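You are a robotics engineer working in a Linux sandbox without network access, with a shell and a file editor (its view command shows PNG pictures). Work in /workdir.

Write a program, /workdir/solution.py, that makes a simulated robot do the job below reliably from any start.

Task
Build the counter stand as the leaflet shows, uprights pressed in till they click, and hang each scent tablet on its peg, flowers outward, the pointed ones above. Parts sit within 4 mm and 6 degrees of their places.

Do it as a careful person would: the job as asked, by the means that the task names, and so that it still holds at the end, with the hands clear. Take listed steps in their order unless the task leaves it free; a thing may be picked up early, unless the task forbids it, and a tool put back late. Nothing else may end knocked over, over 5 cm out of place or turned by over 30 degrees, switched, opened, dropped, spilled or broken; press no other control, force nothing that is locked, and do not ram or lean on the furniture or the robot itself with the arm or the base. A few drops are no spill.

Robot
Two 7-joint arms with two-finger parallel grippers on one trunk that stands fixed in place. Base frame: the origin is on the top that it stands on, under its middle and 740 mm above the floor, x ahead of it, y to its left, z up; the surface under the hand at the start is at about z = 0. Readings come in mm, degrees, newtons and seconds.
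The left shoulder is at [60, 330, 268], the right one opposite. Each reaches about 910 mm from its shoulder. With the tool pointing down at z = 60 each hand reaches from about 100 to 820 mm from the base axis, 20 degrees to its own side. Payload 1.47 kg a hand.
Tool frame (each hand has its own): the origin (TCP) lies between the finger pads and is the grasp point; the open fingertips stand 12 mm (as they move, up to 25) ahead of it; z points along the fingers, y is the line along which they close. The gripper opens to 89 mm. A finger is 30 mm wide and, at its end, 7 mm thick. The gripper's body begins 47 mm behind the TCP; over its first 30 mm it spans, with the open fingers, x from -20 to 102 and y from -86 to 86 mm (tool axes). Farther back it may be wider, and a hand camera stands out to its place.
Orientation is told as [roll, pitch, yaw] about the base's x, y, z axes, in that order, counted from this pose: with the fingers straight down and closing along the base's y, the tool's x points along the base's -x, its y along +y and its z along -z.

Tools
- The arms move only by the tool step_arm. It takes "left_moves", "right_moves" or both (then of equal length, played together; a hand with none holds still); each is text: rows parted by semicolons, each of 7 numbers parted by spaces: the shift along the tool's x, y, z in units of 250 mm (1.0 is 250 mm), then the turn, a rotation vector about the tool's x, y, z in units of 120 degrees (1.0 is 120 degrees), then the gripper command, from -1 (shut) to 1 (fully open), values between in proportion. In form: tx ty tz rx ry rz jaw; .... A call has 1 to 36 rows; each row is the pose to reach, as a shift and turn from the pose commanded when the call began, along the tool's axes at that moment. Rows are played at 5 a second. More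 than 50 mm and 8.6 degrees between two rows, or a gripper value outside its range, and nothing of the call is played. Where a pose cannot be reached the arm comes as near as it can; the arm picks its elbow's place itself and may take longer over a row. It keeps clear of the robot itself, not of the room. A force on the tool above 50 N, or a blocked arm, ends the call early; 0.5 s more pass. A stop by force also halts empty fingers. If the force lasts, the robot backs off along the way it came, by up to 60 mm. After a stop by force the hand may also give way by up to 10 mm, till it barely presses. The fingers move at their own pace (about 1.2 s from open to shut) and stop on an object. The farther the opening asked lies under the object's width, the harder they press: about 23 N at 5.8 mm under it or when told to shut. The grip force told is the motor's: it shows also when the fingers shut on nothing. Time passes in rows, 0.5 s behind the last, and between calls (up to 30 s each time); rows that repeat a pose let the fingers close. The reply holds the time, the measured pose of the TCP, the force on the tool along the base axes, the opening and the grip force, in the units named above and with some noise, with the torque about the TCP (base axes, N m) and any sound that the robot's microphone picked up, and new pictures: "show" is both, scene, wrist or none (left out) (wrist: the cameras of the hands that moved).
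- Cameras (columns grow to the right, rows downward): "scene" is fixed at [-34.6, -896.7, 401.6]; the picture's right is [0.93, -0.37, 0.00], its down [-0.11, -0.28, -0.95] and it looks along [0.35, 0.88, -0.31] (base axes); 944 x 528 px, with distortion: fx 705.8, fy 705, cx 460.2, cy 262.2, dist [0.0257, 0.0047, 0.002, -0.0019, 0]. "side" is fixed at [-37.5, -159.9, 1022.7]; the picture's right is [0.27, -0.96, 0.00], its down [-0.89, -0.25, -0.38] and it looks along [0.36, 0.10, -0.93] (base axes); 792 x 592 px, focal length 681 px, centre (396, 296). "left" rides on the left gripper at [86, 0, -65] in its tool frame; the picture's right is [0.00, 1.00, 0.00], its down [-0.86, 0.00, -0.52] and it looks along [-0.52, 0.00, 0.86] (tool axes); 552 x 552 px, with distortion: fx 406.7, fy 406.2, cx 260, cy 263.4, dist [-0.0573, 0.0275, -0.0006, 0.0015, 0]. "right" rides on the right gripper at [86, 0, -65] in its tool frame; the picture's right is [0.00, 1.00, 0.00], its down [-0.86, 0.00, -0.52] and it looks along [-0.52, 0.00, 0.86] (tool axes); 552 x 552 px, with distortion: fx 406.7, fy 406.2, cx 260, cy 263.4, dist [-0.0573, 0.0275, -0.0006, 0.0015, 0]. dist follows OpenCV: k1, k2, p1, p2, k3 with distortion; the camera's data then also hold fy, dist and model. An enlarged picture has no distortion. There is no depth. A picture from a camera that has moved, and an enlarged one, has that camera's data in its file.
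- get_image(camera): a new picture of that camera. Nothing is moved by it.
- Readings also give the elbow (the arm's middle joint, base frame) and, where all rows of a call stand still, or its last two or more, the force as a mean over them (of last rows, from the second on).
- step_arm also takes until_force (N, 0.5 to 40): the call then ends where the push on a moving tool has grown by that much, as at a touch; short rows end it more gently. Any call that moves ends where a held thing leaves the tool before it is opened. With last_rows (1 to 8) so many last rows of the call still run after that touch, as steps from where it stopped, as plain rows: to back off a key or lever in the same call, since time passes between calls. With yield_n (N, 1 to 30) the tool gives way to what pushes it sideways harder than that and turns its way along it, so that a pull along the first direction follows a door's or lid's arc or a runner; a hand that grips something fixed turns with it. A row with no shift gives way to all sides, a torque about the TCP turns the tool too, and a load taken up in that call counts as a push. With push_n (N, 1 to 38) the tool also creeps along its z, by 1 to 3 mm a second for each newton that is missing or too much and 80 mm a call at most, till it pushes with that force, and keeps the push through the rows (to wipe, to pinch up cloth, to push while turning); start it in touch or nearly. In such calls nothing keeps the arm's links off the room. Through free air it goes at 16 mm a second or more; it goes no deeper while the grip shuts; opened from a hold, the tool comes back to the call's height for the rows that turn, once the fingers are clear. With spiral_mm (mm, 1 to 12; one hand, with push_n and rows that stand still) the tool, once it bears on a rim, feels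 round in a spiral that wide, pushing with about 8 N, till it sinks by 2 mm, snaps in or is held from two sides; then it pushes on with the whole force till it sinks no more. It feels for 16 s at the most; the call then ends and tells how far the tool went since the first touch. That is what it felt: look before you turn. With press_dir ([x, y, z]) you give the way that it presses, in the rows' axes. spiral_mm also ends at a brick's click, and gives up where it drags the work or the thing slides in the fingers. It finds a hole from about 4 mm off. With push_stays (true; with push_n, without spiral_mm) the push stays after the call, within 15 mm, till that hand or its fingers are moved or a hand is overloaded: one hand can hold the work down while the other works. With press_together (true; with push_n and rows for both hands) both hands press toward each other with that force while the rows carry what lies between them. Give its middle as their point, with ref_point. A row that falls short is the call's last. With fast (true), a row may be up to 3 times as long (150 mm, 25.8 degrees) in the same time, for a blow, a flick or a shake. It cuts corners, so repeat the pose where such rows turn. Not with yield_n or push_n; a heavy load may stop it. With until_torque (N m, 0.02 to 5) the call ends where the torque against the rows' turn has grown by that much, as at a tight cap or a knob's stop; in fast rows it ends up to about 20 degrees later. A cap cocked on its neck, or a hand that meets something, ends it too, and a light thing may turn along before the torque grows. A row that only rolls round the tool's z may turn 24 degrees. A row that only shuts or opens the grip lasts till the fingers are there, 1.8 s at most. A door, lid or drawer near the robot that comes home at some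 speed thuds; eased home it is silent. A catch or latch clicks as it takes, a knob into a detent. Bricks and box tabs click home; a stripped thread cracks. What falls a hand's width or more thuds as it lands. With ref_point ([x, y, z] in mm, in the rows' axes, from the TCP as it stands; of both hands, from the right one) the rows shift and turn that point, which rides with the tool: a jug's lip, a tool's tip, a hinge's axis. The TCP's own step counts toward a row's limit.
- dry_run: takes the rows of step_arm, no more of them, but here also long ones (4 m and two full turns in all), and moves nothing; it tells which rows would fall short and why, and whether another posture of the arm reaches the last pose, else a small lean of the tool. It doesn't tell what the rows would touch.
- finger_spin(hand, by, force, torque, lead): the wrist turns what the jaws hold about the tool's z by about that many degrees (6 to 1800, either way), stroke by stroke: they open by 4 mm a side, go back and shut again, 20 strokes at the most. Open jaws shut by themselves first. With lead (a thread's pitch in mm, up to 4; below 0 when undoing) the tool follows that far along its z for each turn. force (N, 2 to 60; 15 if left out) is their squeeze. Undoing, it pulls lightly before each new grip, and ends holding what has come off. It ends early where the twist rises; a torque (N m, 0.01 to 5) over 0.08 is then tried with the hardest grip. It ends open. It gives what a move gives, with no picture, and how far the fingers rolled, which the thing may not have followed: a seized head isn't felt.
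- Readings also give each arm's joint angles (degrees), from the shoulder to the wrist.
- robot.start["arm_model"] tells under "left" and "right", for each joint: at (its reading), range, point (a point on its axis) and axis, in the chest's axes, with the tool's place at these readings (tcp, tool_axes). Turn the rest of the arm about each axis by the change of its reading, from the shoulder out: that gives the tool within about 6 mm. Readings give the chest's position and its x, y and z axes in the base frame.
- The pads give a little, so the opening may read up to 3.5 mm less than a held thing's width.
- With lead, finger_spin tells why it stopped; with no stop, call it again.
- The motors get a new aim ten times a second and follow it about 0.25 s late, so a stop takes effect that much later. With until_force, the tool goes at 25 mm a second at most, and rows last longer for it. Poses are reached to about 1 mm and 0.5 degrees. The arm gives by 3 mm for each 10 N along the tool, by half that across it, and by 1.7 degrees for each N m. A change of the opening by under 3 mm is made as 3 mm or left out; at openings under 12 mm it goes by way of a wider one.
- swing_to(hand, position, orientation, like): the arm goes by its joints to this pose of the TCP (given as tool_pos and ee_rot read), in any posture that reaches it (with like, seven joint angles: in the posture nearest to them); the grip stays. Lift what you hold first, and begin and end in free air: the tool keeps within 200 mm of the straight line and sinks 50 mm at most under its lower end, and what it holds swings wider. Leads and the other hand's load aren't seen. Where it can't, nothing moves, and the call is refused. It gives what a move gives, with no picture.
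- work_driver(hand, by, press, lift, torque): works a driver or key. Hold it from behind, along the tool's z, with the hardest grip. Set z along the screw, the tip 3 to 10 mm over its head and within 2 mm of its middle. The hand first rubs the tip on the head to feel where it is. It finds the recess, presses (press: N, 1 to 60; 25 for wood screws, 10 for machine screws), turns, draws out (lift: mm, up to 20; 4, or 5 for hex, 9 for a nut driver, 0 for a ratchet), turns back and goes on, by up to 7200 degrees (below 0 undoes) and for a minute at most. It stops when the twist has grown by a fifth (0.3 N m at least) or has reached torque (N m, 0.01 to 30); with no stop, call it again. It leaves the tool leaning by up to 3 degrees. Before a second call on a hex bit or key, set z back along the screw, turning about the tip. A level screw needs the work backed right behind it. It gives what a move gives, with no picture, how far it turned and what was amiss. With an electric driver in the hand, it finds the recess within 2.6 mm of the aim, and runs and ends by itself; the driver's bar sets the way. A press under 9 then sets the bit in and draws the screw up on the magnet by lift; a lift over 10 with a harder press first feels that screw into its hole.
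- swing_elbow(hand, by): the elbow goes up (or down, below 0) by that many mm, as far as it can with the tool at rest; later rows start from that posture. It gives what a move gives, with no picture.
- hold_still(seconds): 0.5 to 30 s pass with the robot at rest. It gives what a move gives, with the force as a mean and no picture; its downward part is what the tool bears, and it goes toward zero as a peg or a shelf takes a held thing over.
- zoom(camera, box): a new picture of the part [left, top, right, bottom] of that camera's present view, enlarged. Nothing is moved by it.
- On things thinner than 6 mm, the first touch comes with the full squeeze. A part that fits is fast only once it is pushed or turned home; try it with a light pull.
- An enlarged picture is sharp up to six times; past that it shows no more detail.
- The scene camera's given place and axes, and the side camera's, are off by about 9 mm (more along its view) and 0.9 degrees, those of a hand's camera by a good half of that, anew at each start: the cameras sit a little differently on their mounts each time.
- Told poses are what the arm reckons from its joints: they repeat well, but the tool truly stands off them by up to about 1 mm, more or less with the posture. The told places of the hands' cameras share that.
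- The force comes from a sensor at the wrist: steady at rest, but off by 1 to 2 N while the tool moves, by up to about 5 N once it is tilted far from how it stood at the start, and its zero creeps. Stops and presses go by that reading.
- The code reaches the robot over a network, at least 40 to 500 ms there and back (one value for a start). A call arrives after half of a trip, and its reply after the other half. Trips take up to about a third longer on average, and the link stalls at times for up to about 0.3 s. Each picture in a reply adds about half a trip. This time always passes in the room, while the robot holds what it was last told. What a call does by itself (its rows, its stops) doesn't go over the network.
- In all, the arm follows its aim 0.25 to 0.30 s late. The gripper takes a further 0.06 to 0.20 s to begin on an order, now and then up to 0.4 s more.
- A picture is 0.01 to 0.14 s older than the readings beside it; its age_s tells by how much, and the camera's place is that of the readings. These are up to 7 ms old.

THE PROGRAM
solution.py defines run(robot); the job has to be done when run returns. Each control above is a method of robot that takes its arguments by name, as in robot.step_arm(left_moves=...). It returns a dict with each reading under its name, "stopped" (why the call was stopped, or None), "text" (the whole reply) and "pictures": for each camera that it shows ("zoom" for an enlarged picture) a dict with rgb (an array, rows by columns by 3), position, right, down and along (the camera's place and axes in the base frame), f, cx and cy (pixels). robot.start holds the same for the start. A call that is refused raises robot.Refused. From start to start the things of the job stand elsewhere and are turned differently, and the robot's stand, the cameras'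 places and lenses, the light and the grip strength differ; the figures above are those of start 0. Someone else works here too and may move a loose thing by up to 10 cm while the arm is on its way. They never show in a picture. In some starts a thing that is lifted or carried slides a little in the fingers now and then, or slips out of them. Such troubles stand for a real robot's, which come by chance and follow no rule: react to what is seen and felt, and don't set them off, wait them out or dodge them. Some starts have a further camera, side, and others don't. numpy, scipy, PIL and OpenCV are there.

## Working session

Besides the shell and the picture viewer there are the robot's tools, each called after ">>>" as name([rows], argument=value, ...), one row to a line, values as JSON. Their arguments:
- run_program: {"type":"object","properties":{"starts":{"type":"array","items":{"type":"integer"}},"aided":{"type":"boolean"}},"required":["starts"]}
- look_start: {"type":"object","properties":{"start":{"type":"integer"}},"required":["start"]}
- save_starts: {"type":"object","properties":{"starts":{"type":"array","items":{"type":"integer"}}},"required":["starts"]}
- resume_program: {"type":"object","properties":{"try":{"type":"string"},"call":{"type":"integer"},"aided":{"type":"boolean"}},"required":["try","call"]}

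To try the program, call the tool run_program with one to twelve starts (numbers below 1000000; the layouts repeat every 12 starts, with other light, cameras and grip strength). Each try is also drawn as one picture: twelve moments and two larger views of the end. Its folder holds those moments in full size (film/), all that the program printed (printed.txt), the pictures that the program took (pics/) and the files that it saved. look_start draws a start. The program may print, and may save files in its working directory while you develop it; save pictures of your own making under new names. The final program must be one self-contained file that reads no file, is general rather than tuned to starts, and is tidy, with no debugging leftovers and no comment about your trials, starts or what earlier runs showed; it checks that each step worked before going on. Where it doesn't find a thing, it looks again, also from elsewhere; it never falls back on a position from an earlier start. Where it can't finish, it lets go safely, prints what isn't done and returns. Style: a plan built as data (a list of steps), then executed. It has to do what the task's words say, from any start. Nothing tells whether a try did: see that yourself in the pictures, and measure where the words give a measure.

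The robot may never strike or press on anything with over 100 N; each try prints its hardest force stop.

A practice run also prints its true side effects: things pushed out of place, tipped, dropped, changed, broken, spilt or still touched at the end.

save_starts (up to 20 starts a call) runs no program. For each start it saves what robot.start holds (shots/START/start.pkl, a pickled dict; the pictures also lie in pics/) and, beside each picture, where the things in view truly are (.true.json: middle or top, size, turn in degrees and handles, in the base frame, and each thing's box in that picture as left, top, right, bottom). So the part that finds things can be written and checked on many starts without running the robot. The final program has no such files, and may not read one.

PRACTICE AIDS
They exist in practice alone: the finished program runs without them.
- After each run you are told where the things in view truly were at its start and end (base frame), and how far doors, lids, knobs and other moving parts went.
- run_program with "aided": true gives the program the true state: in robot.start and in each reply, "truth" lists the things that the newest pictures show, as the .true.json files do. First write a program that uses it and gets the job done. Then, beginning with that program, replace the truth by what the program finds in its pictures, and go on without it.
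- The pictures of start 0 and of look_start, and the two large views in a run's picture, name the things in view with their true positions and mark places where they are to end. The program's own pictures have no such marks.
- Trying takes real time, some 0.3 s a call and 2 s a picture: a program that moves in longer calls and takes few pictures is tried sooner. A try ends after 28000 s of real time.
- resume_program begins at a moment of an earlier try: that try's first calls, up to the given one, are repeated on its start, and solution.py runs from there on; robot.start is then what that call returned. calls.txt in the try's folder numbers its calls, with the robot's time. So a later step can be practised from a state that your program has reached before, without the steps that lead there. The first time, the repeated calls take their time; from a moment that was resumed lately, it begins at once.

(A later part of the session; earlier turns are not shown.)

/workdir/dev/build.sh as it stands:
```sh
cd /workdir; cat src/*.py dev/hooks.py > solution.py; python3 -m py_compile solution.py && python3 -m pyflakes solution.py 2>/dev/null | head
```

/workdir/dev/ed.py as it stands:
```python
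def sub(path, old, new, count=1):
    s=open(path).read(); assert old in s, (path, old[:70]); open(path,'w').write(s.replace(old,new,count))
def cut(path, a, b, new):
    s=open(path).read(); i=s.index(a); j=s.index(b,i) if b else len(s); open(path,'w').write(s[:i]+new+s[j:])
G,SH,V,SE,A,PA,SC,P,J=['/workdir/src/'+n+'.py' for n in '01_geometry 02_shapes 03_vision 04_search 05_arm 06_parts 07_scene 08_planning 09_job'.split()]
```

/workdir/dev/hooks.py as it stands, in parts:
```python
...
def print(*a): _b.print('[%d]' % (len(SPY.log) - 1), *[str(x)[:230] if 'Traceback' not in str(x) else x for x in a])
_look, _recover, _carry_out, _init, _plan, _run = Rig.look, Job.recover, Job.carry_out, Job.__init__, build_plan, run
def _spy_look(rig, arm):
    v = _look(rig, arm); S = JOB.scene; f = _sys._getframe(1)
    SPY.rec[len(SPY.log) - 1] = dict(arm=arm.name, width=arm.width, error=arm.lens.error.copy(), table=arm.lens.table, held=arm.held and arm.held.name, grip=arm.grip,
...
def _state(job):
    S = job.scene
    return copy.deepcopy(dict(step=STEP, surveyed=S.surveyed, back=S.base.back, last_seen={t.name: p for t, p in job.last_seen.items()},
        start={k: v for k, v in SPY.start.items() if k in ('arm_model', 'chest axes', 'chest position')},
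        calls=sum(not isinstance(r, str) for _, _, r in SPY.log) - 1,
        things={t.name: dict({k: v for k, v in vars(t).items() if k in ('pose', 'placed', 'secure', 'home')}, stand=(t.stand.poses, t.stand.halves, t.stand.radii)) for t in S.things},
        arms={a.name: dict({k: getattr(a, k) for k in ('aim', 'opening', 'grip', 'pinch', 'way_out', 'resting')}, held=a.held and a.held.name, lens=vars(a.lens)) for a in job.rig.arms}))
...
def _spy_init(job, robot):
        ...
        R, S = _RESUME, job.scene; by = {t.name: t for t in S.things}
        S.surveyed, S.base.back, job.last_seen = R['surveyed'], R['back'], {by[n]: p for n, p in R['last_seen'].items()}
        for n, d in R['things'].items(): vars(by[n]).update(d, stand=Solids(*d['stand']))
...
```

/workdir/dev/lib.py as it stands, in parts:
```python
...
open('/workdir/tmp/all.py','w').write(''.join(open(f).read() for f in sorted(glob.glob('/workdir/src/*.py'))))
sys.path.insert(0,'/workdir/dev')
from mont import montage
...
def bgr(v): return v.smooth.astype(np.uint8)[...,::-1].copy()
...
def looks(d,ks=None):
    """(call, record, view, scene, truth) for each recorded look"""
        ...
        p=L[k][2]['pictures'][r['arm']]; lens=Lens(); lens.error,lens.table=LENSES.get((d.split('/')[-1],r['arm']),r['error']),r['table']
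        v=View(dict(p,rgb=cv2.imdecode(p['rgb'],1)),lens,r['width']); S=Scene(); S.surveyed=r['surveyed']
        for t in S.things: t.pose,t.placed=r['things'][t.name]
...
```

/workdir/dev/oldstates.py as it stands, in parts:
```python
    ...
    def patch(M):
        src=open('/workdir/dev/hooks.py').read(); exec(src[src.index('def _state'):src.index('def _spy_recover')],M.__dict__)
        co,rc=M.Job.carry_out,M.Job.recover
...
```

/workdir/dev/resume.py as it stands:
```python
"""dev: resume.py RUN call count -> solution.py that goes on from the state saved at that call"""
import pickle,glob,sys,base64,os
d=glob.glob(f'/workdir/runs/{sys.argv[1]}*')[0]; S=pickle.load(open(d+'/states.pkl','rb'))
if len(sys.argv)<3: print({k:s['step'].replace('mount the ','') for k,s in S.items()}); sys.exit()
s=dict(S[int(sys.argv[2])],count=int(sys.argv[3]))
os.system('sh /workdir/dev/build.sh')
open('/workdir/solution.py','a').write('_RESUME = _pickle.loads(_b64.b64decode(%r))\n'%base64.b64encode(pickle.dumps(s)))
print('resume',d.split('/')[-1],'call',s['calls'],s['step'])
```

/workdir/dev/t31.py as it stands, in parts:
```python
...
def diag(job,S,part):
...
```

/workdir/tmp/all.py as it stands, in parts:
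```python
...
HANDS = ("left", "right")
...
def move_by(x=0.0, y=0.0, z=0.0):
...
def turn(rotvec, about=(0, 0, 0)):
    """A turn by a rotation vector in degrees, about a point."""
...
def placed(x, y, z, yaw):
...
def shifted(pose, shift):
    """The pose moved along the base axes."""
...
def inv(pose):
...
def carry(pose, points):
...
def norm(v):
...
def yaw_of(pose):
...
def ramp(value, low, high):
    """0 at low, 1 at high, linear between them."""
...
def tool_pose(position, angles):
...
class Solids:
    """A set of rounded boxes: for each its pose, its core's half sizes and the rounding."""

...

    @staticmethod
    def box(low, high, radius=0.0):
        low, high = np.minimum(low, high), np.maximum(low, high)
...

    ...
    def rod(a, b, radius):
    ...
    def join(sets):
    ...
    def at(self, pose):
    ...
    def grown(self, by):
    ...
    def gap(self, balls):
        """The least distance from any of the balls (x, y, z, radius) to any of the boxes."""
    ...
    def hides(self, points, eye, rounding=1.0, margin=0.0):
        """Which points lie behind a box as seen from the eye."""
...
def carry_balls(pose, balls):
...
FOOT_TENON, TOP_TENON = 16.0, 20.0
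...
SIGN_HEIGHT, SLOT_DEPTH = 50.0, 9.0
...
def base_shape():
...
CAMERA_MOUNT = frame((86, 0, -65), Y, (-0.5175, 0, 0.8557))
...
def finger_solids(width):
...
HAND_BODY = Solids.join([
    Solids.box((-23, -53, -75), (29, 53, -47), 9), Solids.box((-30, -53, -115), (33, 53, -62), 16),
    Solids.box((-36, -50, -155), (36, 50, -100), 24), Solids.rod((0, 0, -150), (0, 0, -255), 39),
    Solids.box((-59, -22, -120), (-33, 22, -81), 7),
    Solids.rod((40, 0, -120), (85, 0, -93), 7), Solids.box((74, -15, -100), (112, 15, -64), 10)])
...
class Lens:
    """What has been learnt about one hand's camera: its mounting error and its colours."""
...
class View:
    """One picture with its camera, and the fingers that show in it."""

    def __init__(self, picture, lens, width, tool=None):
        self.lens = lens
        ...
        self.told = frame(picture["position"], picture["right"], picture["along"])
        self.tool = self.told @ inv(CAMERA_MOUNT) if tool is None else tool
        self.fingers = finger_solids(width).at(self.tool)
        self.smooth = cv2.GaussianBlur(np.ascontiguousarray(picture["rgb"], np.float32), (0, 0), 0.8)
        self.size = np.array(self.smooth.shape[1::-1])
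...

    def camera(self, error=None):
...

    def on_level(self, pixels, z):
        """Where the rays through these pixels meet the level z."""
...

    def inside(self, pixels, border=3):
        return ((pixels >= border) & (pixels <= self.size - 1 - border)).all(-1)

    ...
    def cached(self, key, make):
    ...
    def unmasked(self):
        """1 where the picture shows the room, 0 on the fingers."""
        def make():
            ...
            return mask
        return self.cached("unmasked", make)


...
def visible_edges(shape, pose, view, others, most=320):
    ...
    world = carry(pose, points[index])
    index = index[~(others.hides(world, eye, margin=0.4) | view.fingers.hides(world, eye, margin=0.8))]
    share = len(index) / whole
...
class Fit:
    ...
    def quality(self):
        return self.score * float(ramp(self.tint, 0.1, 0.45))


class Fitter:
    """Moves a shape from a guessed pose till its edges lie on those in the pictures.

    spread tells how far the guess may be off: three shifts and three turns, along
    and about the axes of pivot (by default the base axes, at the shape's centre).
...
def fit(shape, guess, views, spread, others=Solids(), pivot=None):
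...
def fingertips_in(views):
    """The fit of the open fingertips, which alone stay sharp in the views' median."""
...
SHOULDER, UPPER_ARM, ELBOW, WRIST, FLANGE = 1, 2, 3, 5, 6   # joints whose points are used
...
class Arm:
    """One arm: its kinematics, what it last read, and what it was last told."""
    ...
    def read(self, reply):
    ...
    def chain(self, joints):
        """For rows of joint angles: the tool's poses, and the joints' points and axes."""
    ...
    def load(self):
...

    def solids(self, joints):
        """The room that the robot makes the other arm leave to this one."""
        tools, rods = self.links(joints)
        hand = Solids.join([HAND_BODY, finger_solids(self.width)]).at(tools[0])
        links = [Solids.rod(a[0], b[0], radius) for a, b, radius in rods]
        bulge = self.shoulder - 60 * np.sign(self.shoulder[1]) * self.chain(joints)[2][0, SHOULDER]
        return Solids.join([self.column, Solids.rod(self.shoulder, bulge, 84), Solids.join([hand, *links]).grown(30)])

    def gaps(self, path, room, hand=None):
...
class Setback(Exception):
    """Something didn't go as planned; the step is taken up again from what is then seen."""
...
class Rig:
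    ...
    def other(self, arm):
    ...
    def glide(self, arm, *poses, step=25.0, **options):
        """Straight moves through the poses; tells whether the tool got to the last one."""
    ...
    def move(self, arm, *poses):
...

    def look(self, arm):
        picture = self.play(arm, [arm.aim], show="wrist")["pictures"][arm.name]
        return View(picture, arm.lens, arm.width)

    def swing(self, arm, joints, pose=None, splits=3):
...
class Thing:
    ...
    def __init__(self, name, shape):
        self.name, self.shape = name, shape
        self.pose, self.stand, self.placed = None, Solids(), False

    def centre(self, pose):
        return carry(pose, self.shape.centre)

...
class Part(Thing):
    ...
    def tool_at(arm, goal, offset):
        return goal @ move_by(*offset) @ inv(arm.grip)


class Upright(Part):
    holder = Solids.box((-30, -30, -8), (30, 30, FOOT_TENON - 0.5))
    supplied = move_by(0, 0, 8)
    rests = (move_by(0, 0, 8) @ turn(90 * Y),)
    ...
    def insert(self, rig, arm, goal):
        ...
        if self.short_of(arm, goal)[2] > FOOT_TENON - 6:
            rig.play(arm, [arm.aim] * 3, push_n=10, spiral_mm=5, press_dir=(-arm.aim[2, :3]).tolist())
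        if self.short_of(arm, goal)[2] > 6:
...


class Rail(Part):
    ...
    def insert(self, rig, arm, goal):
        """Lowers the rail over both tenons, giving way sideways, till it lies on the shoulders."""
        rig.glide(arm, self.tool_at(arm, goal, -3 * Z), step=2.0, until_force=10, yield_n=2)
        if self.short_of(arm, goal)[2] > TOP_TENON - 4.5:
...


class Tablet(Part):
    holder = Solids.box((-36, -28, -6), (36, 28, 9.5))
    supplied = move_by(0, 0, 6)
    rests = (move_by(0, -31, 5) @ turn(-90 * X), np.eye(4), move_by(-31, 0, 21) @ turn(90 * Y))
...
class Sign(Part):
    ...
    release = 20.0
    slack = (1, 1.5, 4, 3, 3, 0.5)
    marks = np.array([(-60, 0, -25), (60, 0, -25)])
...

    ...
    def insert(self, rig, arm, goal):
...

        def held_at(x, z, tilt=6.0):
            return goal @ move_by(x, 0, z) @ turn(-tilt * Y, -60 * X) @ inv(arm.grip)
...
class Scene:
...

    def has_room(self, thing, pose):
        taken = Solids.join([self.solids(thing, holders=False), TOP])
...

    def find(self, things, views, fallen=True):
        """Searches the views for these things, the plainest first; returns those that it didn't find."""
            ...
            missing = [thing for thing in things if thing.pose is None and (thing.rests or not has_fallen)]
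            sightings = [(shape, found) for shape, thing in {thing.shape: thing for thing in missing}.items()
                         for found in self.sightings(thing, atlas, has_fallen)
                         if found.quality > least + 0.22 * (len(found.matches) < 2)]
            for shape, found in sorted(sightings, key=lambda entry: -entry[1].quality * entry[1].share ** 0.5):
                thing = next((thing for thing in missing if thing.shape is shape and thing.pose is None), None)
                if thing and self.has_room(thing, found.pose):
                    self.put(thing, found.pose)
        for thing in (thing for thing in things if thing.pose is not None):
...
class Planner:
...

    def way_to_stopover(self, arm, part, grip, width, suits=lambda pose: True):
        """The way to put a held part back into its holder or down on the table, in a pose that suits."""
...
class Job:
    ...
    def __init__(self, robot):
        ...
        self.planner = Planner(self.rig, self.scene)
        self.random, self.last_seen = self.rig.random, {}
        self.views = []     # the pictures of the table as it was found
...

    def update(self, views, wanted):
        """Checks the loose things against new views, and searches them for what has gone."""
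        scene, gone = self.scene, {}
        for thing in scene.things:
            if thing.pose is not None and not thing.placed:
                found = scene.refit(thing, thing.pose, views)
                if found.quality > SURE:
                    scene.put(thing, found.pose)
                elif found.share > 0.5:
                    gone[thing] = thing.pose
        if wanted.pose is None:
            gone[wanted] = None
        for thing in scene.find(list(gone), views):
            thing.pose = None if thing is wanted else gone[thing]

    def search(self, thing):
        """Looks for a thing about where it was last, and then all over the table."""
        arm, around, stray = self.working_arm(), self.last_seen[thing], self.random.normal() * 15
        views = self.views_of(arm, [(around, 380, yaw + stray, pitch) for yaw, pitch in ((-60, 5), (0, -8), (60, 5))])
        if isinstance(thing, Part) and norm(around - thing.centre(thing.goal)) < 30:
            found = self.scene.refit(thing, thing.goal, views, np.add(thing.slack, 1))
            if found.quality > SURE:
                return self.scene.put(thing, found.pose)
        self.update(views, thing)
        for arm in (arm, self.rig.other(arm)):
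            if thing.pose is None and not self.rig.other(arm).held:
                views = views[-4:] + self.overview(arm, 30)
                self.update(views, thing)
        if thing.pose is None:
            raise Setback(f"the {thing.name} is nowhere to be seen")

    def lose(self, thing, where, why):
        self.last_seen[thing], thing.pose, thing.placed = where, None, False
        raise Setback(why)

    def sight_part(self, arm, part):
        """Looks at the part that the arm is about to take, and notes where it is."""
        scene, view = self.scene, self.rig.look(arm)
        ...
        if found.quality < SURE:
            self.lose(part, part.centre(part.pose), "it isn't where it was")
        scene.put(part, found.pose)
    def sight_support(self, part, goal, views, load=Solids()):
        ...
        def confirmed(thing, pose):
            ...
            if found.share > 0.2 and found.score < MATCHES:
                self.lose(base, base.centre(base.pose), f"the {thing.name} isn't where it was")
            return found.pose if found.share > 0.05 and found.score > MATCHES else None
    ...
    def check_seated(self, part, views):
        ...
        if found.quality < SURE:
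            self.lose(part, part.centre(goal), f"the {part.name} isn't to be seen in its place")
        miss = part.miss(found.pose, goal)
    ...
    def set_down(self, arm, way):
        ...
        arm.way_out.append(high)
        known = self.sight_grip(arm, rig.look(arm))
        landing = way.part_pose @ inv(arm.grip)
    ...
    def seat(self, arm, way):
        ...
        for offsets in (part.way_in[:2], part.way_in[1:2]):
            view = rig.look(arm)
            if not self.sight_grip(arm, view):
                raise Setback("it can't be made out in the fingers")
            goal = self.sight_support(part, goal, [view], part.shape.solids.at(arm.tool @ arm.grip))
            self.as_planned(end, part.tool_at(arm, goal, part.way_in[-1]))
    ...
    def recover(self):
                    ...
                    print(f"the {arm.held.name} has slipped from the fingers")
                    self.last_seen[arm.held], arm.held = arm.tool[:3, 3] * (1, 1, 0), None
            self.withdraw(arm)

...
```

View /workdir/tmp/a.png

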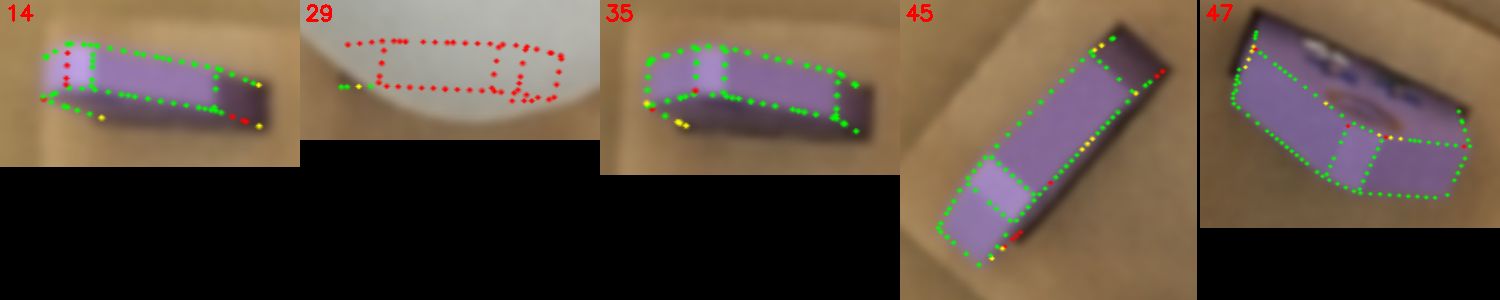

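```bash
cd /workdir; export OMP_NUM_THREADS=1; grep -n "on_level\|\.fingers\b\|last_seen\|self.lose(" src/*.py | cut -c1-170; cat > tmp/e8.py <<'EOF'
import sys; sys.path.insert(0,'/workdir/dev')
from ed import *
import re
# ---- what blocks a view
sub(V,'''"""One picture with its camera, and the fingers that show in it."""

    def __init__(self, picture, lens, width, tool=None):''','''"""One picture with its camera, and what blocks its sight: the fingers, and the solids given."""

    def __init__(self, picture, lens, width, blinds=Solids()):''')
sub(V,'''        self.tool = self.told @ inv(CAMERA_MOUNT) if tool is None else tool
        self.fingers = finger_solids(width).at(self.tool)
''','''        self.tool = self.told @ inv(CAMERA_MOUNT)
        self.blinds = Solids.join([finger_solids(width).at(self.tool), blinds])
''')
cut(V,'    def on_level(','    def inside(','')
cut(V,'''        """1 where the picture shows the room''','''        return self.cached("unmasked"''','''        """1 where the picture shows the room, 0 where its sight is blocked."""
        def make():
            grid = np.dstack(np.meshgrid(*(np.arange(2, size, 4) for size in self.size)))
            rays = np.c_[((grid - self.middle) / self.focal).reshape(-1, 2), np.ones(grid.size // 2)]
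            hidden = self.blinds.hides(carry(self.camera(), 600 * rays), self.eye, margin=2)
            return cv2.resize(np.float32(~hidden.reshape(grid.shape[:2])), self.size.tolist())
''')
for f in (V,PA): s=open(f).read(); open(f,'w').write(s.replace('view.fingers','view.blinds'))
sub(A,'''    def solids(self, joints):
        """The room that the robot makes the other arm leave to this one."""
        tools, rods = self.links(joints)
        hand = Solids.join([HAND_BODY, finger_solids(self.width)]).at(tools[0])
        links = [Solids.rod(a[0], b[0], radius) for a, b, radius in rods]
        bulge = self.shoulder - 60 * np.sign(self.shoulder[1]) * self.chain(joints)[2][0, SHOULDER]
        return Solids.join([self.column, Solids.rod(self.shoulder, bulge, 84), Solids.join([hand, *links]).grown(30)])
''','''    def trunk(self, joints):
        """The column and the shoulder's bulge, with the room that the robot keeps from them."""
        bulge = self.shoulder - 60 * np.sign(self.shoulder[1]) * self.chain(joints)[2][0, SHOULDER]
        return Solids.join([self.column, Solids.rod(self.shoulder, bulge, 84)])

    def solids(self, joints):
        """The room that the robot makes the other arm leave to this one."""
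        tools, rods = self.links(joints)
        hand = Solids.join([HAND_BODY, finger_solids(self.width)]).at(tools[0])
        links = [Solids.rod(a[0], b[0], radius) for a, b, radius in rods]
        return Solids.join([self.trunk(joints), Solids.join([hand, *links]).grown(30)])
''')
sub(A,'''    def look(self, arm):
        picture = self.play(arm, [arm.aim], show="wrist")["pictures"][arm.name]
        return View(picture, arm.lens, arm.width)
''','''    def look(self, arm, at_load=False):
        """A picture from the hand's camera; what the hand holds only blocks it, unless it is looked at."""
        picture = self.play(arm, [arm.aim], show="wrist")["pictures"][arm.name]
        blinds = [each.trunk(each.joints).grown(-22) for each in self.arms]
        if arm.held and not at_load:
            blinds.append(arm.held.shape.solids.at(arm.tool @ arm.grip).grown(2))
        return View(picture, arm.lens, arm.width, Solids.join(blinds))
''')
sub(J,'known = self.sight_grip(arm, rig.look(arm))','known = self.sight_grip(arm, rig.look(arm, at_load=True))')
sub(J,'''            view = rig.look(arm)
            if not self.sight_grip''','''            view = rig.look(arm, at_load=True)
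            if not self.sight_grip''')
# ---- ranking
sub(SC,'''            sightings = [(shape, found) for shape, thing in {thing.shape: thing for thing in missing}.items()
                         for found in self.sightings(thing, atlas, has_fallen)
                         if found.quality > least + 0.22 * (len(found.matches) < 2)]
            for shape, found in sorted(sightings, key=lambda entry: -entry[1].quality * entry[1].share ** 0.5):
                thing = next((thing for thing in missing if thing.shape is shape and thing.pose is None), None)
                if thing and self.has_room(thing, found.pose):
''','''            sightings = [(shape, found) for shape, thing in {thing.shape: thing for thing in missing}.items()
                         for found in self.sightings(thing, atlas, has_fallen) if found.trust > least]
            for shape, found in sorted(sightings, key=lambda entry: -entry[1].trust * entry[1].share ** 0.5):
                thing = next((thing for thing in missing if thing.shape is shape and thing.pose is None), None)
                if thing and self.is_possible(thing, found.pose):
''')
sub(V,'''        return self.score * float(ramp(self.tint, 0.1, 0.45))
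''','''        return self.score * float(ramp(self.tint, 0.1, 0.45))

    @property
    def trust(self):
        """The quality for a search, which one view alone can easily mislead."""
        return self.quality - 0.22 * (len(self.matches) < 2)
''')
cut(SC,'    def has_room(','    def find(','''    def is_possible(self, thing, pose):
        """Whether a part has room at this pose, or a heavy thing could have been pushed there."""
        if isinstance(thing, Part):
            taken = Solids.join([self.solids(thing, holders=False), TOP])
            return taken.gap(carry_balls(pose, thing.shape.balls)) > -3
        return thing.last_seen is None or thing.miss(pose, thing.last_seen)[0] < 160

''')
sub(PA,'''        self.pose, self.stand, self.placed = None, Solids(), False
''','''        self.pose, self.stand, self.placed = None, Solids(), False
        self.last_seen = None         # its pose when it was lost from sight
''')
sub(PA,'''    def centre(self, pose):
''','''    def lose(self, pose):
        self.last_seen, self.pose, self.placed = pose, None, False

    def expected(self):
        """Where to look first when it has been lost, with the play to allow there, or None."""
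        return self.last_seen, self.play

    def centre(self, pose):
''')
sub(PA,'''    @staticmethod
    def short_of(arm, goal):''','''    def expected(self):
        return (self.goal, np.add(self.slack, 1)) if self.miss(self.last_seen, self.goal)[0] < 30 else None

    @staticmethod
    def short_of(arm, goal):''')
sub(J,'self.random, self.last_seen = self.rig.random, {}','self.random = self.rig.random')
cut(J,'    def update(','    def sight_part(','''    def update(self, views, wanted):
        """Checks the loose things against new views, and searches them for what has gone."""
        scene, gone = self.scene, [wanted]
        for thing in scene.things:
            if thing.pose is not None and not thing.placed:
                found = scene.refit(thing, thing.pose, views)
                if found.quality <= SURE and found.share > 0.5:
                    thing.lose(thing.pose)
                    gone.append(thing)
                elif found.trust > SURE:
                    scene.put(thing, found.pose)
        for thing in scene.find(gone, views):
            thing.pose = None if thing is wanted else thing.last_seen

    def search(self, thing):
        """Looks for a thing about where it was last, and then all over the table."""
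        arm, around, stray = self.working_arm(), thing.centre(thing.last_seen), self.random.normal() * 15
        views = self.views_of(arm, [(around, 380, yaw + stray, pitch) for yaw, pitch in ((-60, 5), (0, -8), (60, 5))])
        if thing.expected():
            pose, play = thing.expected()
            found = self.scene.refit(thing, pose, views, play)
            if found.quality > SURE:
                return self.scene.put(thing, found.pose)
        self.update(views, thing)
        for arm in (arm, self.rig.other(arm)):
            if thing.pose is None and not self.rig.other(arm).held:
                views = views[-4:] + self.overview(arm, 30)
                self.update(views, thing)
        if thing.pose is None:
            raise Setback(f"the {thing.name} is nowhere to be seen")

    @staticmethod
    def lose(thing, why, pose=None):
        thing.lose(thing.pose if pose is None else pose)
        raise Setback(why)

''')
s=open(J).read()
s=s.replace('self.lose(part, part.centre(part.pose), ','self.lose(part, ').replace('self.lose(base, base.centre(base.pose), ','self.lose(base, ')
s=s.replace('''self.lose(part, part.centre(goal), f"the {part.name} isn't to be seen in its place")''','''self.lose(part, f"the {part.name} isn't to be seen in its place", goal)''')
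s=s.replace('''                    self.last_seen[arm.held], arm.held = arm.tool[:3, 3] * (1, 1, 0), None
''','''                    pose = arm.tool @ arm.grip
                    arm.held.lose(shifted(pose, -arm.held.centre(pose) * Z))
                    arm.held = None
''')
open(J,'w').write(s)
# ---- rails
cut(PA,'''        rig.glide(arm, self.tool_at(arm, goal, -3 * Z), step=2.0, until_force=10, yield_n=2)''','''

class Tablet''','''        for push in range(4):
            height = self.short_of(arm, goal)[2]
            if push == 2 and height > TOP_TENON - 3.5:
                self.feel_for_hole(rig, arm, 8)
            elif height > 7:
                rig.glide(arm, shifted(arm.aim, -(height + 3) * Z), step=1.5, until_force=9, yield_n=2)
        if self.short_of(arm, goal)[2] > TOP_TENON - 6:
            raise Setback("the rail didn't go over the tenons")
''')
sub(PA,'rig.play(arm, [arm.aim] * 3, push_n=10, spiral_mm=5, press_dir=(-arm.aim[2, :3]).tolist())','self.feel_for_hole(rig, arm, 10)')
sub(PA,'''        return goal @ move_by(*offset) @ inv(arm.grip)
''','''        return goal @ move_by(*offset) @ inv(arm.grip)

    @staticmethod
    def feel_for_hole(rig, arm, force):
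        rig.play(arm, [arm.aim] * 3, push_n=force, spiral_mm=5, press_dir=(-arm.aim[2, :3]).tolist())
''')
# ---- sign
sub(PA,'slack = (1, 1.5, 4, 3, 3, 0.5)','slack = (3.5, 1.5, 4, 3, 3, 0.5)')
cut(PA,'''        def held_at(x, z, tilt=6.0):''',None,'''        def held_at(x, y, z, tilt=6.0):
            return goal @ move_by(x, y, z) @ turn(-tilt * Y, -60 * X) @ inv(arm.grip)
        for across in (0, -1.2, 1.2):
            rig.move(arm, held_at(8, across, SLOT_DEPTH + 6))
            rig.glide(arm, held_at(8, across, -5), step=0.8, until_force=2.5)
            if corner()[2] < 4:
                break
        else:
            raise Setback("its corner didn't go into the slot")
        height = corner()[2] + 3.5
        rig.move(arm, held_at(8, across, height))
        if rig.glide(arm, held_at(-9.5, across, height), step=0.5, until_force=2.5):
            raise Setback("its corner didn't meet the slot's end")
        along = corner()[0]
        rig.glide(arm, *(held_at(along, across, height, tilt) for tilt in np.linspace(5.5, 0, 9)),
                  held_at(along, across, height - 7, 0), step=1.0, until_force=4)
        if self.short_of(arm, goal)[2] > height + 1:
            raise Setback("the sign didn't go into the slot")
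''')
# ---- last resort set down
cut(P,'    def way_to_stopover(',None,'''    def way_to_stopover(self, arm, part, grip, width, suits=None):
        """The way to put a held part back into its holder or down on the table, in a pose that suits.

        If any pose will do, the last resort is to lower it as it hangs under the hand.
        """
        rests = sorted(part.lies()[0], key=stands, reverse=True)
        if suits is None:
            hanging = tool_pose((0, 0, 0), (0, 0, 0))
            balls = carry_balls(hanging, arm.hand(width, (part.shape, grip)))
            rests.append(shifted(hanging @ grip, (2 - min(balls[:, 2] - balls[:, 3])) * Z))
        poses = [placed(*spot, yaw) @ rest for rest in rests
                 for spot in self.free_spots(arm, part) for yaw in (-90, -45, -135, 0, 180, 45, 135, 90)]
        goals = [(pose, [pose[2, :3] * z for z in (50, 8, 0)]) for pose in poses]
        for goal, way_in in [(part.home, part.way_in)] * (part.home is not None) + goals:
            way = self.way_to_leave(arm, part, grip, width, goal, way_in)
            if way and (suits is None or suits(goal)):
                return way
        return None
''')
# dev
H='/workdir/dev/hooks.py'
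sub(H,'def _spy_look(rig, arm):\n    v = _look(rig, arm)','def _spy_look(rig, arm, **kw):\n    v = _look(rig, arm, **kw)')
sub(H,'last_seen={t.name: p for t, p in job.last_seen.items()},','')
sub(H,"('pose', 'placed', 'secure', 'home')","('pose', 'placed', 'secure', 'home', 'last_seen')")
sub(H,"S.surveyed, S.base.back, job.last_seen = R['surveyed'], R['back'], {by[n]: p for n, p in R['last_seen'].items()}","S.surveyed, S.base.back = R['surveyed'], R['back']\n        for n, p in R.get('last_seen', {}).items(): by[n].last_seen = move_by(*p - by[n].shape.centre)")
sub('/workdir/dev/lib.py',"v=View(dict(p,rgb=cv2.imdecode(p['rgb'],1)),lens,r['width']); S=Scene()","""S=Scene(); B=[Arm(h,L[0][2]).trunk(np.array(L[k][2][h+'_joint angles'])).grown(-22) for h in HANDS]
        if r['held'] and r['caller']=='views_of': B.append(next(t for t in S.things if t.name==r['held']).shape.solids.at(r['tool']@r['grip']).grown(2))
        v=View(dict(p,rgb=cv2.imdecode(p['rgb'],1)),lens,r['width'],Solids.join(B))""")
EOF
python3 tmp/e8.py; sh dev/build.sh; cat > tmp/x.py <<'EOF'
import sys; sys.path.insert(0,'/workdir/dev')
from lib import *
ims=[]
for d,ks in (('020_start131',(14,29,35,311)),('020_start129',(232,234,243,245))):
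  for k,r,v,S,t in looks(d,ks):
    t0=time.time(); m=v.unmasked(); print(round(time.time()-t0,2),end=' ')
    im=bgr(v); im[...,2]=np.where(m<.5,np.minimum(im[...,2].astype(int)+110,255),im[...,2]); cv2.putText(im,str(k),(5,20),0,.7,(255,0,0),2); ims.append(cv2.resize(im,(368,368)))
cv2.imwrite('tmp/a.png',np.vstack([np.hstack(ims[i:i+4]) for i in range(0,len(ims),4)]))
EOF
python3 tmp/x.py
```

```text
src/03_vision.py:41:        self.fingers = finger_solids(width).at(self.tool)
src/03_vision.py:66:    def on_level(self, pixels, z):
src/03_vision.py:131:            for pose, half, radius in zip(self.fingers.poses, self.fingers.halves, self.fingers.radii):
src/03_vision.py:174:    index = index[~(others.hides(world, eye, margin=0.4) | view.fingers.hides(world, eye, margin=0.8))]
src/03_vision.py:335:    view.smooth, view.fingers, view.cache = np.median([view.smooth for view in views], 0), Solids(), {}
src/06_parts.py:229:            seen = view.inside(pixels) & ~Solids.join([others, view.fingers]).hides(points, view.eye, margin=1.5)
src/09_job.py:25:        self.random, self.last_seen = self.rig.random, {}
src/09_job.py:95:        arm, around, stray = self.working_arm(), self.last_seen[thing], self.random.normal() * 15
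src/09_job.py:110:        self.last_seen[thing], thing.pose, thing.placed = where, None, False
src/09_job.py:124:            self.lose(part, part.centre(part.pose), "it isn't where it was")
src/09_job.py:134:                self.lose(base, base.centre(base.pose), f"the {thing.name} isn't where it was")
src/09_job.py:163:            self.lose(part, part.centre(goal), f"the {part.name} isn't to be seen in its place")
src/09_job.py:179:            self.lose(part, part.centre(part.pose), why)
src/09_job.py:185:                self.lose(part, part.centre(part.pose), "it stands otherwise than was planned for")
src/09_job.py:196:            self.lose(part, part.centre(part.pose), "the fingers met something on their way to it")
src/09_job.py:200:            self.lose(part, part.centre(part.pose), "the fingers didn't close on it")
src/09_job.py:247:            self.lose(base, base.centre(base.pose), "the stand may have been moved")
src/09_job.py:274:                    self.last_seen[arm.held], arm.held = arm.tool[:3, 3] * (1, 1, 0), None
0.08 0.05 0.05 0.05 0.06 0.06 0.06 0.06 
```

View /workdir/tmp/a.png

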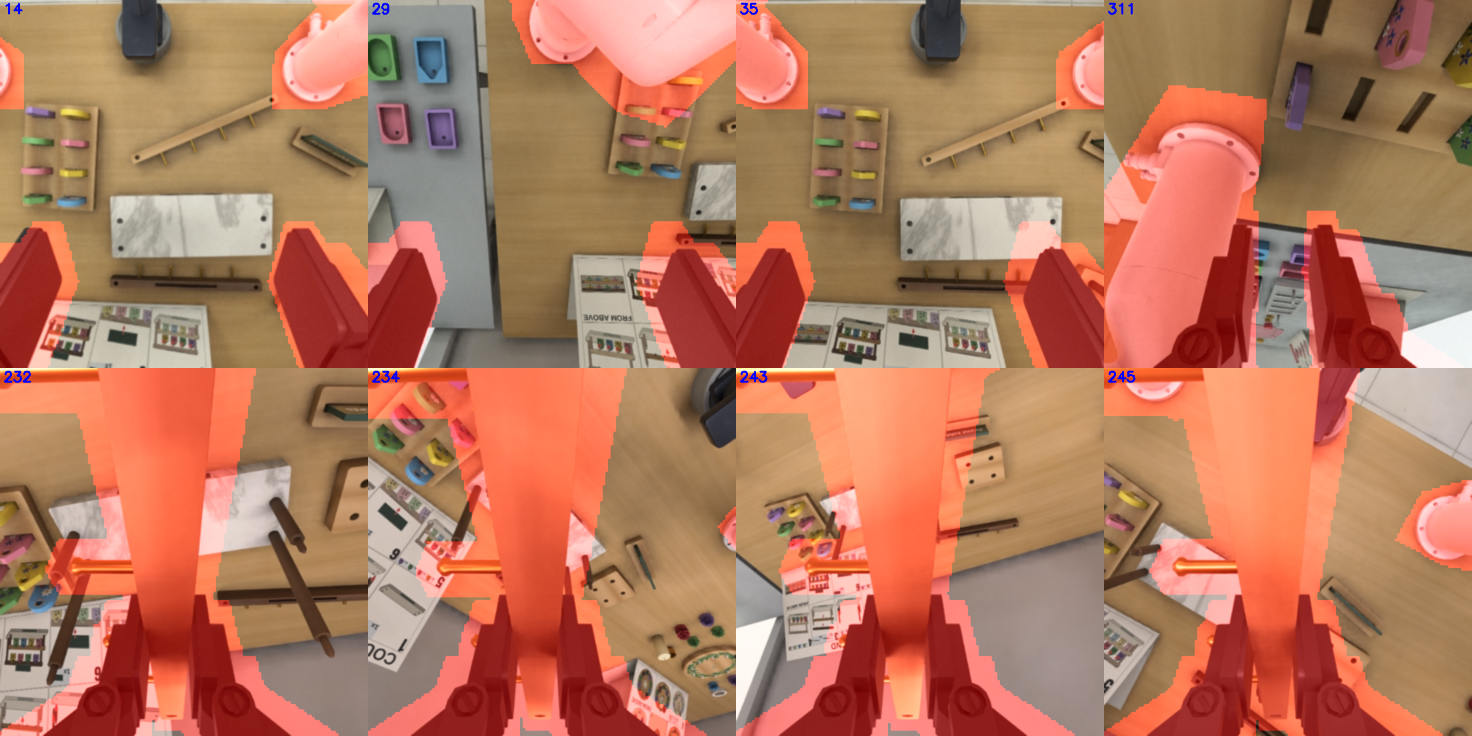

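```bash
cd /workdir; export OMP_NUM_THREADS=1; cat > tmp/e8.py <<'EOF'
import sys; sys.path.insert(0,'/workdir/dev')
from ed import *
sub(A,'.at(arm.tool @ arm.grip).grown(2))','.at(arm.tool @ arm.grip))')
sub('/workdir/dev/lib.py',".grown(2))",")")
sub(PA,'''        return (self.goal, np.add(self.slack, 1)) if self.miss(self.last_seen, self.goal)[0] < 30 else None
''','''        apart = self.centre(self.last_seen) - self.centre(self.goal)
        return (self.goal, np.add(self.slack, 1)) if norm(apart[:2]) < 40 else None
''')
EOF
python3 tmp/e8.py; python3 dev/resume.py 020_start129; python3 dev/resume.py 020_start129 139 2
```

```text
{0: 'lift the hands', 2: 'calibrate the left camera', 21: 'calibrate the right camera', 43: 'find the parts', 47: 'left tall upright', 73: 'right tall upright', 96: 'left short upright', 116: 'right short upright', 139: 'plain rail', 155: 'plain rail', 164: 'plain rail', 166: 'plain rail', 180: 'plain rail', 189: 'plain rail', 216: 'plain rail', 225: 'plain rail', 227: 'plain rail', 277: 'plain rail', 284: 'plain rail', 288: 'plain rail', 293: 'take the hands away', 295: 'take the hands away', 296: 'take the hands away', 297: 'take the hands away', 298: 'take the hands away', 299: 'take the hands away', 300: 'take the hands away', 301: 'take the hands away', 302: 'take the hands away', 303: 'take the hands away', 304: 'take the hands away', 305: 'take the hands away'}
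resume 020_start129 call 139 mount the plain rail
```

>>> resume_program(try="020_start129", call=139, aided=true)

```text
start 129: the program ran to its end; ended at 475 s after 43 calls; force stops 0; side effects: none; picture: runs/021_start129/film.png
truly, at the start (base frame, mm): marble stand base middle [383.0, -17.0, 12.0], turned -93.0 degrees; plain peg rail middle [150.0, -20.0, 11.0], turned 117.0 degrees; arched scent tablet middle [399.0, -313.0, 37.0], turned -97.0 degrees; arched scent tablet middle [301.0, -232.0, 37.0], turned -97.0 degrees; arched scent tablet middle [460.0, -252.0, 37.0], turned -97.0 degrees; arched scent tablet middle [345.0, -306.0, 37.0], turned -97.0 degrees; slotted peg rail middle [608.0, 169.0, 11.0], turned 79.0 degrees; pointed scent tablet middle [293.0, -299.0, 37.0], turned -97.0 degrees; pointed scent tablet middle [451.0, -320.0, 37.0], turned -97.0 degrees; pointed scent tablet middle [354.0, -239.0, 37.0], turned -97.0 degrees; pointed scent tablet middle [408.0, -246.0, 37.0], turned -97.0 degrees; header sign middle [290.0, 236.0, 31.0], turned -104.0 degrees; short upright middle [382.0, 290.0, 65.0], turned -96.0 degrees; short upright middle [377.0, 234.0, 65.0], turned -96.0 degrees; tall upright middle [432.0, 285.0, 107.0], turned -96.0 degrees; tall upright middle [426.0, 229.0, 107.0], turned -96.0 degrees
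truly, at the end (base frame, mm): marble stand base middle [383.0, -17.0, 12.0], turned -93.0 degrees; plain peg rail middle [358.0, -16.0, 113.0], turned -93.0 degrees; arched scent tablet middle [399.0, -313.0, 37.0], turned -97.0 degrees; arched scent tablet middle [301.0, -232.0, 37.0], turned -97.0 degrees; arched scent tablet middle [460.0, -252.0, 37.0], turned -97.0 degrees; arched scent tablet middle [345.0, -306.0, 37.0], turned -97.0 degrees; slotted peg rail middle [412.0, -19.0, 197.0], turned -93.0 degrees; pointed scent tablet middle [293.0, -299.0, 37.0], turned -97.0 degrees; pointed scent tablet middle [451.0, -320.0, 37.0], turned -97.0 degrees; pointed scent tablet middle [354.0, -239.0, 37.0], turned -97.0 degrees; pointed scent tablet middle [408.0, -246.0, 37.0], turned -97.0 degrees; header sign middle [290.0, 236.0, 31.0], turned -104.0 degrees; short upright middle [365.0, -154.0, 65.0], turned -101.0 degrees; short upright middle [377.0, 122.0, 65.0], turned -133.0 degrees; tall upright middle [431.0, 119.0, 107.0], turned -117.0 degrees; tall upright middle [419.0, -156.0, 107.0], turned -75.0 degrees
[43] The stand is built and the tablets are hung.
[43] robot time 474.7 cpu 6
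```

```bash
cd /workdir; export OMP_NUM_THREADS=1; python3 dev/calls.py 021_start129 15-19 34-41 | cut -c1-190; cat > dev/t68.py <<'EOF'
# quality of the camera calibrations
from lib import *
for d in sorted(g for a in sys.argv[1:] for g in glob.glob(f'/workdir/runs/{a}*')):
    n=d.split('/')[-1]; L=pickle.load(open(d+'/log.pkl','rb')); St=pickle.load(open(d+'/states.pkl','rb'))
    ks={s['step']:k for k,s in St.items()}; T=np.array([*next(t for _,_,r in L[1:] if isinstance(r,dict) for t in r.get('truth') or [] if 'base' in t['name'])['centre'][:2],0])
    for h,a,b in (('left',0,ks['calibrate the right camera']),('right',ks['calibrate the right camera'],ks['find the parts'])):
        V=[v for k,r,v,S,t in looks(n,range(a+1,b+1))]; lens=Lens(); lens.table=St[b]['arms'][h]['lens']['table']; lens.error=St[b]['arms'][h]['lens']['error']; P=St[b]['things']['base']['pose']
        for v in V: v.lens=lens
        F=[fit(base_shape(),P,[v],(1,1,1,.2,.2,.2)) for v in V]; f=fingertips_in(V)
        print(n[-3:],h[0],'err',lens.error.round(2),'base',(P[:3,:3].T@(P[:3,3]-T)).round(1),'tips %.2f'%f.score,(inv(V[0].tool)@f.pose)[:3,3].round(1),'views',[int(yaw_of(v.tool@FINGERS_DOWN_4)) for v,g in zip(V,F) if g.score>.6] if (FINGERS_DOWN_4:=np.diag([-1,1,-1,1.])) is not None else 0)
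EOF
python3 dev/t68.py 020
```

```text
15 step_ l {'until_force': 8.0} 1 rows to [-0.3 -0.2 -0.   0.  -0.1  0.1 -1. ] -> [371.7 -17.5 155.9] [  0   0 -92] w17.9 F[0 0 0]  
16 step_ l {'until_force': 9, 'yield_n': 2} 19 rows to [ 0.1  0.  28.   0.   0.   0.  -1. ] -> [371.1 -16.  132. ] [  0   0 -92] w17.9 F[-2  3  6]  
17 step_ l  2 rows to [ 0.   0.   0.   0.   0.   0.  -0.2] -> [371.  -16.  131.9] [  0   0 -92] w34.4 F[0 0 1]  
18 step_ l  10 rows to [  -0.3    0.  -138.     0.    -0.    -0.    -0.2] -> [371.5 -15.3 265.8] [  0   0 -92] w34.4 F[0 0 0]  
19 step_ l {'show': 'wrist'} 1 rows to [ 0.   0.   0.   0.   0.   0.  -0.2] -> [371.6 -15.5 265.7] [  0   0 -92] w34.4 F[0 0 1]  
34 step_ l {'show': 'wrist'} 1 rows to [ 0.  0.  0.  0.  0.  0. -1.] -> [425.4 -20.7 239.8] [ 0  0 87] w17.9 F[0 0 0]  
35 step_ l {'until_force': 8.0} 1 rows to [-1.4  0.3  0.5 -0.1 -0.  -0.3 -1. ] -> [424.5 -19.1 239.3] [ 0 -1 88] w17.9 F[0 0 0]  
36 step_ l {'until_force': 9, 'yield_n': 2} 19 rows to [ 0.3  0.  28.   0.   0.   0.  -1. ] -> [424.6 -18.1 214.8] [ 0  0 88] w17.9 F[-1  1  5]  
37 step_ l  2 rows to [ 0.   0.   0.   0.   0.   0.  -0.2] -> [424.6 -18.  214.8] [ 0  0 88] w34.4 F[-1  0  0]  
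38 step_ l  10 rows to [   0.3   -0.  -138.     0.     0.    -0.    -0.2] -> [425.4 -18.6 349.2] [ 0  0 88] w34.4 F[0 0 0]  
39 step_ l {'show': 'wrist'} 1 rows to [ 0.   0.   0.   0.   0.   0.  -0.2] -> [425.3 -18.6 349.1] [ 0  0 88] w34.4 F[0 0 1]  
40 swing l  to [473 271 500] [ -3   4 147] like [  5  -7   3  80   0 102 -25] -> [472.9 271.6 500. ] [ -2   4 147] w34.4 F[0 0 1] q[  6  -7   2  80   0 102 -25]  
41 swing l  to [307 460 611] [   0   10 -155] like [-28 -20   0  70   0 120  -2] -> [308.3 459.9 611. ] [   0   10 -155] w34.4 F[0 0 1] q[-28 -20   0  70   0 120  -2]  
128 l err [-0.68  1.45 -6.34  0.53  0.18 -0.77] base [-0.1  0.7 -0.2] tips 1.00 [-0.   0.  -0.1] views [0, 19, 0, 0, -20, -90, 89, 39]
128 r err [-2.96  3.28  2.18 -0.34 -0.01  0.49] base [-1.  -0.9  0.4] tips 1.00 [-0.  -0.  -0.1] views [0, 19, 0, 0, -40, -90, 89, 39]
129 l err [ 2.47 -5.92 -2.61 -0.04 -0.03  0.36] base [ 2.9 -0.2  0.1] tips 1.00 [-0.  -0.  -0.1] views [0, 19, 0, 0, -20, -89, 89, 39]
129 r err [-3.03  5.88  9.31 -0.34 -0.07  0.09] base [-0.3  0.2  0.1] tips 1.00 [-0.  -0.  -0.2] views [0, 19, 0, 0, -40, -89, 89, 60]
130 l err [-2.26  1.54 -1.74  0.11  0.03  0.5 ] base [-0.  -0.6 -0.2] tips 1.00 [-0.  -0.  -0.1] views [0, 19, 0, 0, -20, -89, 90, 39]
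130 r err [ 2.37  0.98 -3.47 -0.04  0.15 -0.38] base [-0.4 -0.1  0.3] tips 1.00 [-0.   0.  -0.1] views [0, 19, 0, 0, -39, -89, 90, 39]
131 l err [ 2.57  3.01  3.42 -0.15 -0.01 -0.02] base [-0.3 -0.7  0.3] tips 1.00 [-0.   0.  -0.1] views [0, 19, 0, 0, -19, -90, 89, 40]
131 r err [-2.46 -4.    7.43 -0.47  0.27 -0.15] base [ 0.4 -0.3  0.2] tips 1.00 [-0.  -0.  -0.1] views [0, 19, 0, 0, -40, -89, 89, 39]
132 l err [-0.89  2.23  3.26  0.31  0.03  0.39] base [ 0.3 -0.1 -0.5] tips 1.00 [-0.   0.  -0.1] views [0, 20, 0, 0, -39, -90, 90, 40]
132 r err [ 2.81  0.93 10.86  0.29  0.32 -0.69] base [-0.7  0.7  0.6] tips 1.00 [ 0.  -0.  -0.1] views [0, 19, 0, 0, -39, -90, 90, 60]
133 l err [  0.82   0.51 -10.5    0.69   0.22  -0.15] base [0.5 0.2 0.1] tips 1.00 [-0.  0. -0.] views [0, 20, 0, 0, -39, -90, 90, 39]
133 r err [-3.14 -1.31 -3.42  0.08 -0.01  0.35] base [-0.4  0.9  0.1] tips 1.00 [-0. -0. -0.] views [0, 0, 0, -39, -89, 89, 39]
134 l err [ 1.17 -4.    0.83  0.28 -0.49  0.1 ] base [-1.5 -0.7 -0.4] tips 1.00 [-0.   0.  -0.1] views [0, 19, 0, 0, -39, -90, 90, 40]
134 r err [ 0.61  1.16  0.95  0.72 -0.56  0.07] base [ 0.1 -0.6  0.2] tips 1.00 [-0.  -0.  -0.1] views [0, 20, 0, 0, -39, -89, 90, 60]
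135 l err [-1.6   2.97  8.3  -0.3   0.13  0.09] base [0.5 0.2 0.3] tips 1.00 [-0.  -0.  -0.1] views [0, 20, 0, 0, -19, -89, 89, 39]
135 r err [-1.95 -3.44  4.56  0.15 -0.08  0.19] base [ 0.3 -0.2  0.4] tips 1.00 [-0.  -0.  -0.1] views [0, 19, 0, 0, -39, -89, 90, 59]
```

```bash
cd /workdir && ls && ls dev && wc -l src/*.py && ls -d runs/* 2>/dev/null | tail -20
```

```text
__pycache__
dev
pics
runs
shots
solution.py
src
start0
tmp
build.sh
cal.py
cal0.py
calls.py
cam0.py
ed.py
hooks.py
kin0.py
lib.py
mc.py
meas0.py
meas1.py
meas2.py
mini.py
mont.py
oldstates.py
poses.py
replay.py
resume.py
slips.py
survey0.py
t1.py
t10.py
t11.py
t12.py
t13.py
t14.py
t15.py
t16.py
t17.py
t17b.py
t18.py
t19.py
t2.py
t20.py
t21.py
t22.py
t23.py
t24.py
t25.py
t26.py
t27.py
t28.py
t29.py
t3.py
t30.py
t31.py
t32.py
t33.py
t4.py
t40.py
t41.py
t42.py
t43.py
t44.py
t45.py
t46.py
t47.py
t48.py
t49.py
t5.py
t50.py
t51.py
t52.py
t53.py
t54.py
t55.py
t56.py
t57.py
t58.py
t59.py
t6.py
t60.py
t61.py
t62.py
t63.py
t64.py
t65.py
t66.py
t67.py
t68.py
t7.py
t8.py
t9.py
times.py
tr.py
   184 src/01_geometry.py
   197 src/02_shapes.py
   363 src/03_vision.py
    91 src/04_search.py
   367 src/05_arm.py
   313 src/06_parts.py
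   127 src/07_scene.py
   172 src/08_planning.py
   417 src/09_job.py
  2231 total
runs/016_start119
runs/017_start120
runs/017_start121
runs/017_start122
runs/017_start123
runs/017_start124
runs/017_start125
runs/017_start126
runs/017_start127
runs/018_start125
runs/019_start125
runs/020_start128
runs/020_start129
runs/020_start130
runs/020_start131
runs/020_start132
runs/020_start133
runs/020_start134
runs/020_start135
runs/021_start129
```

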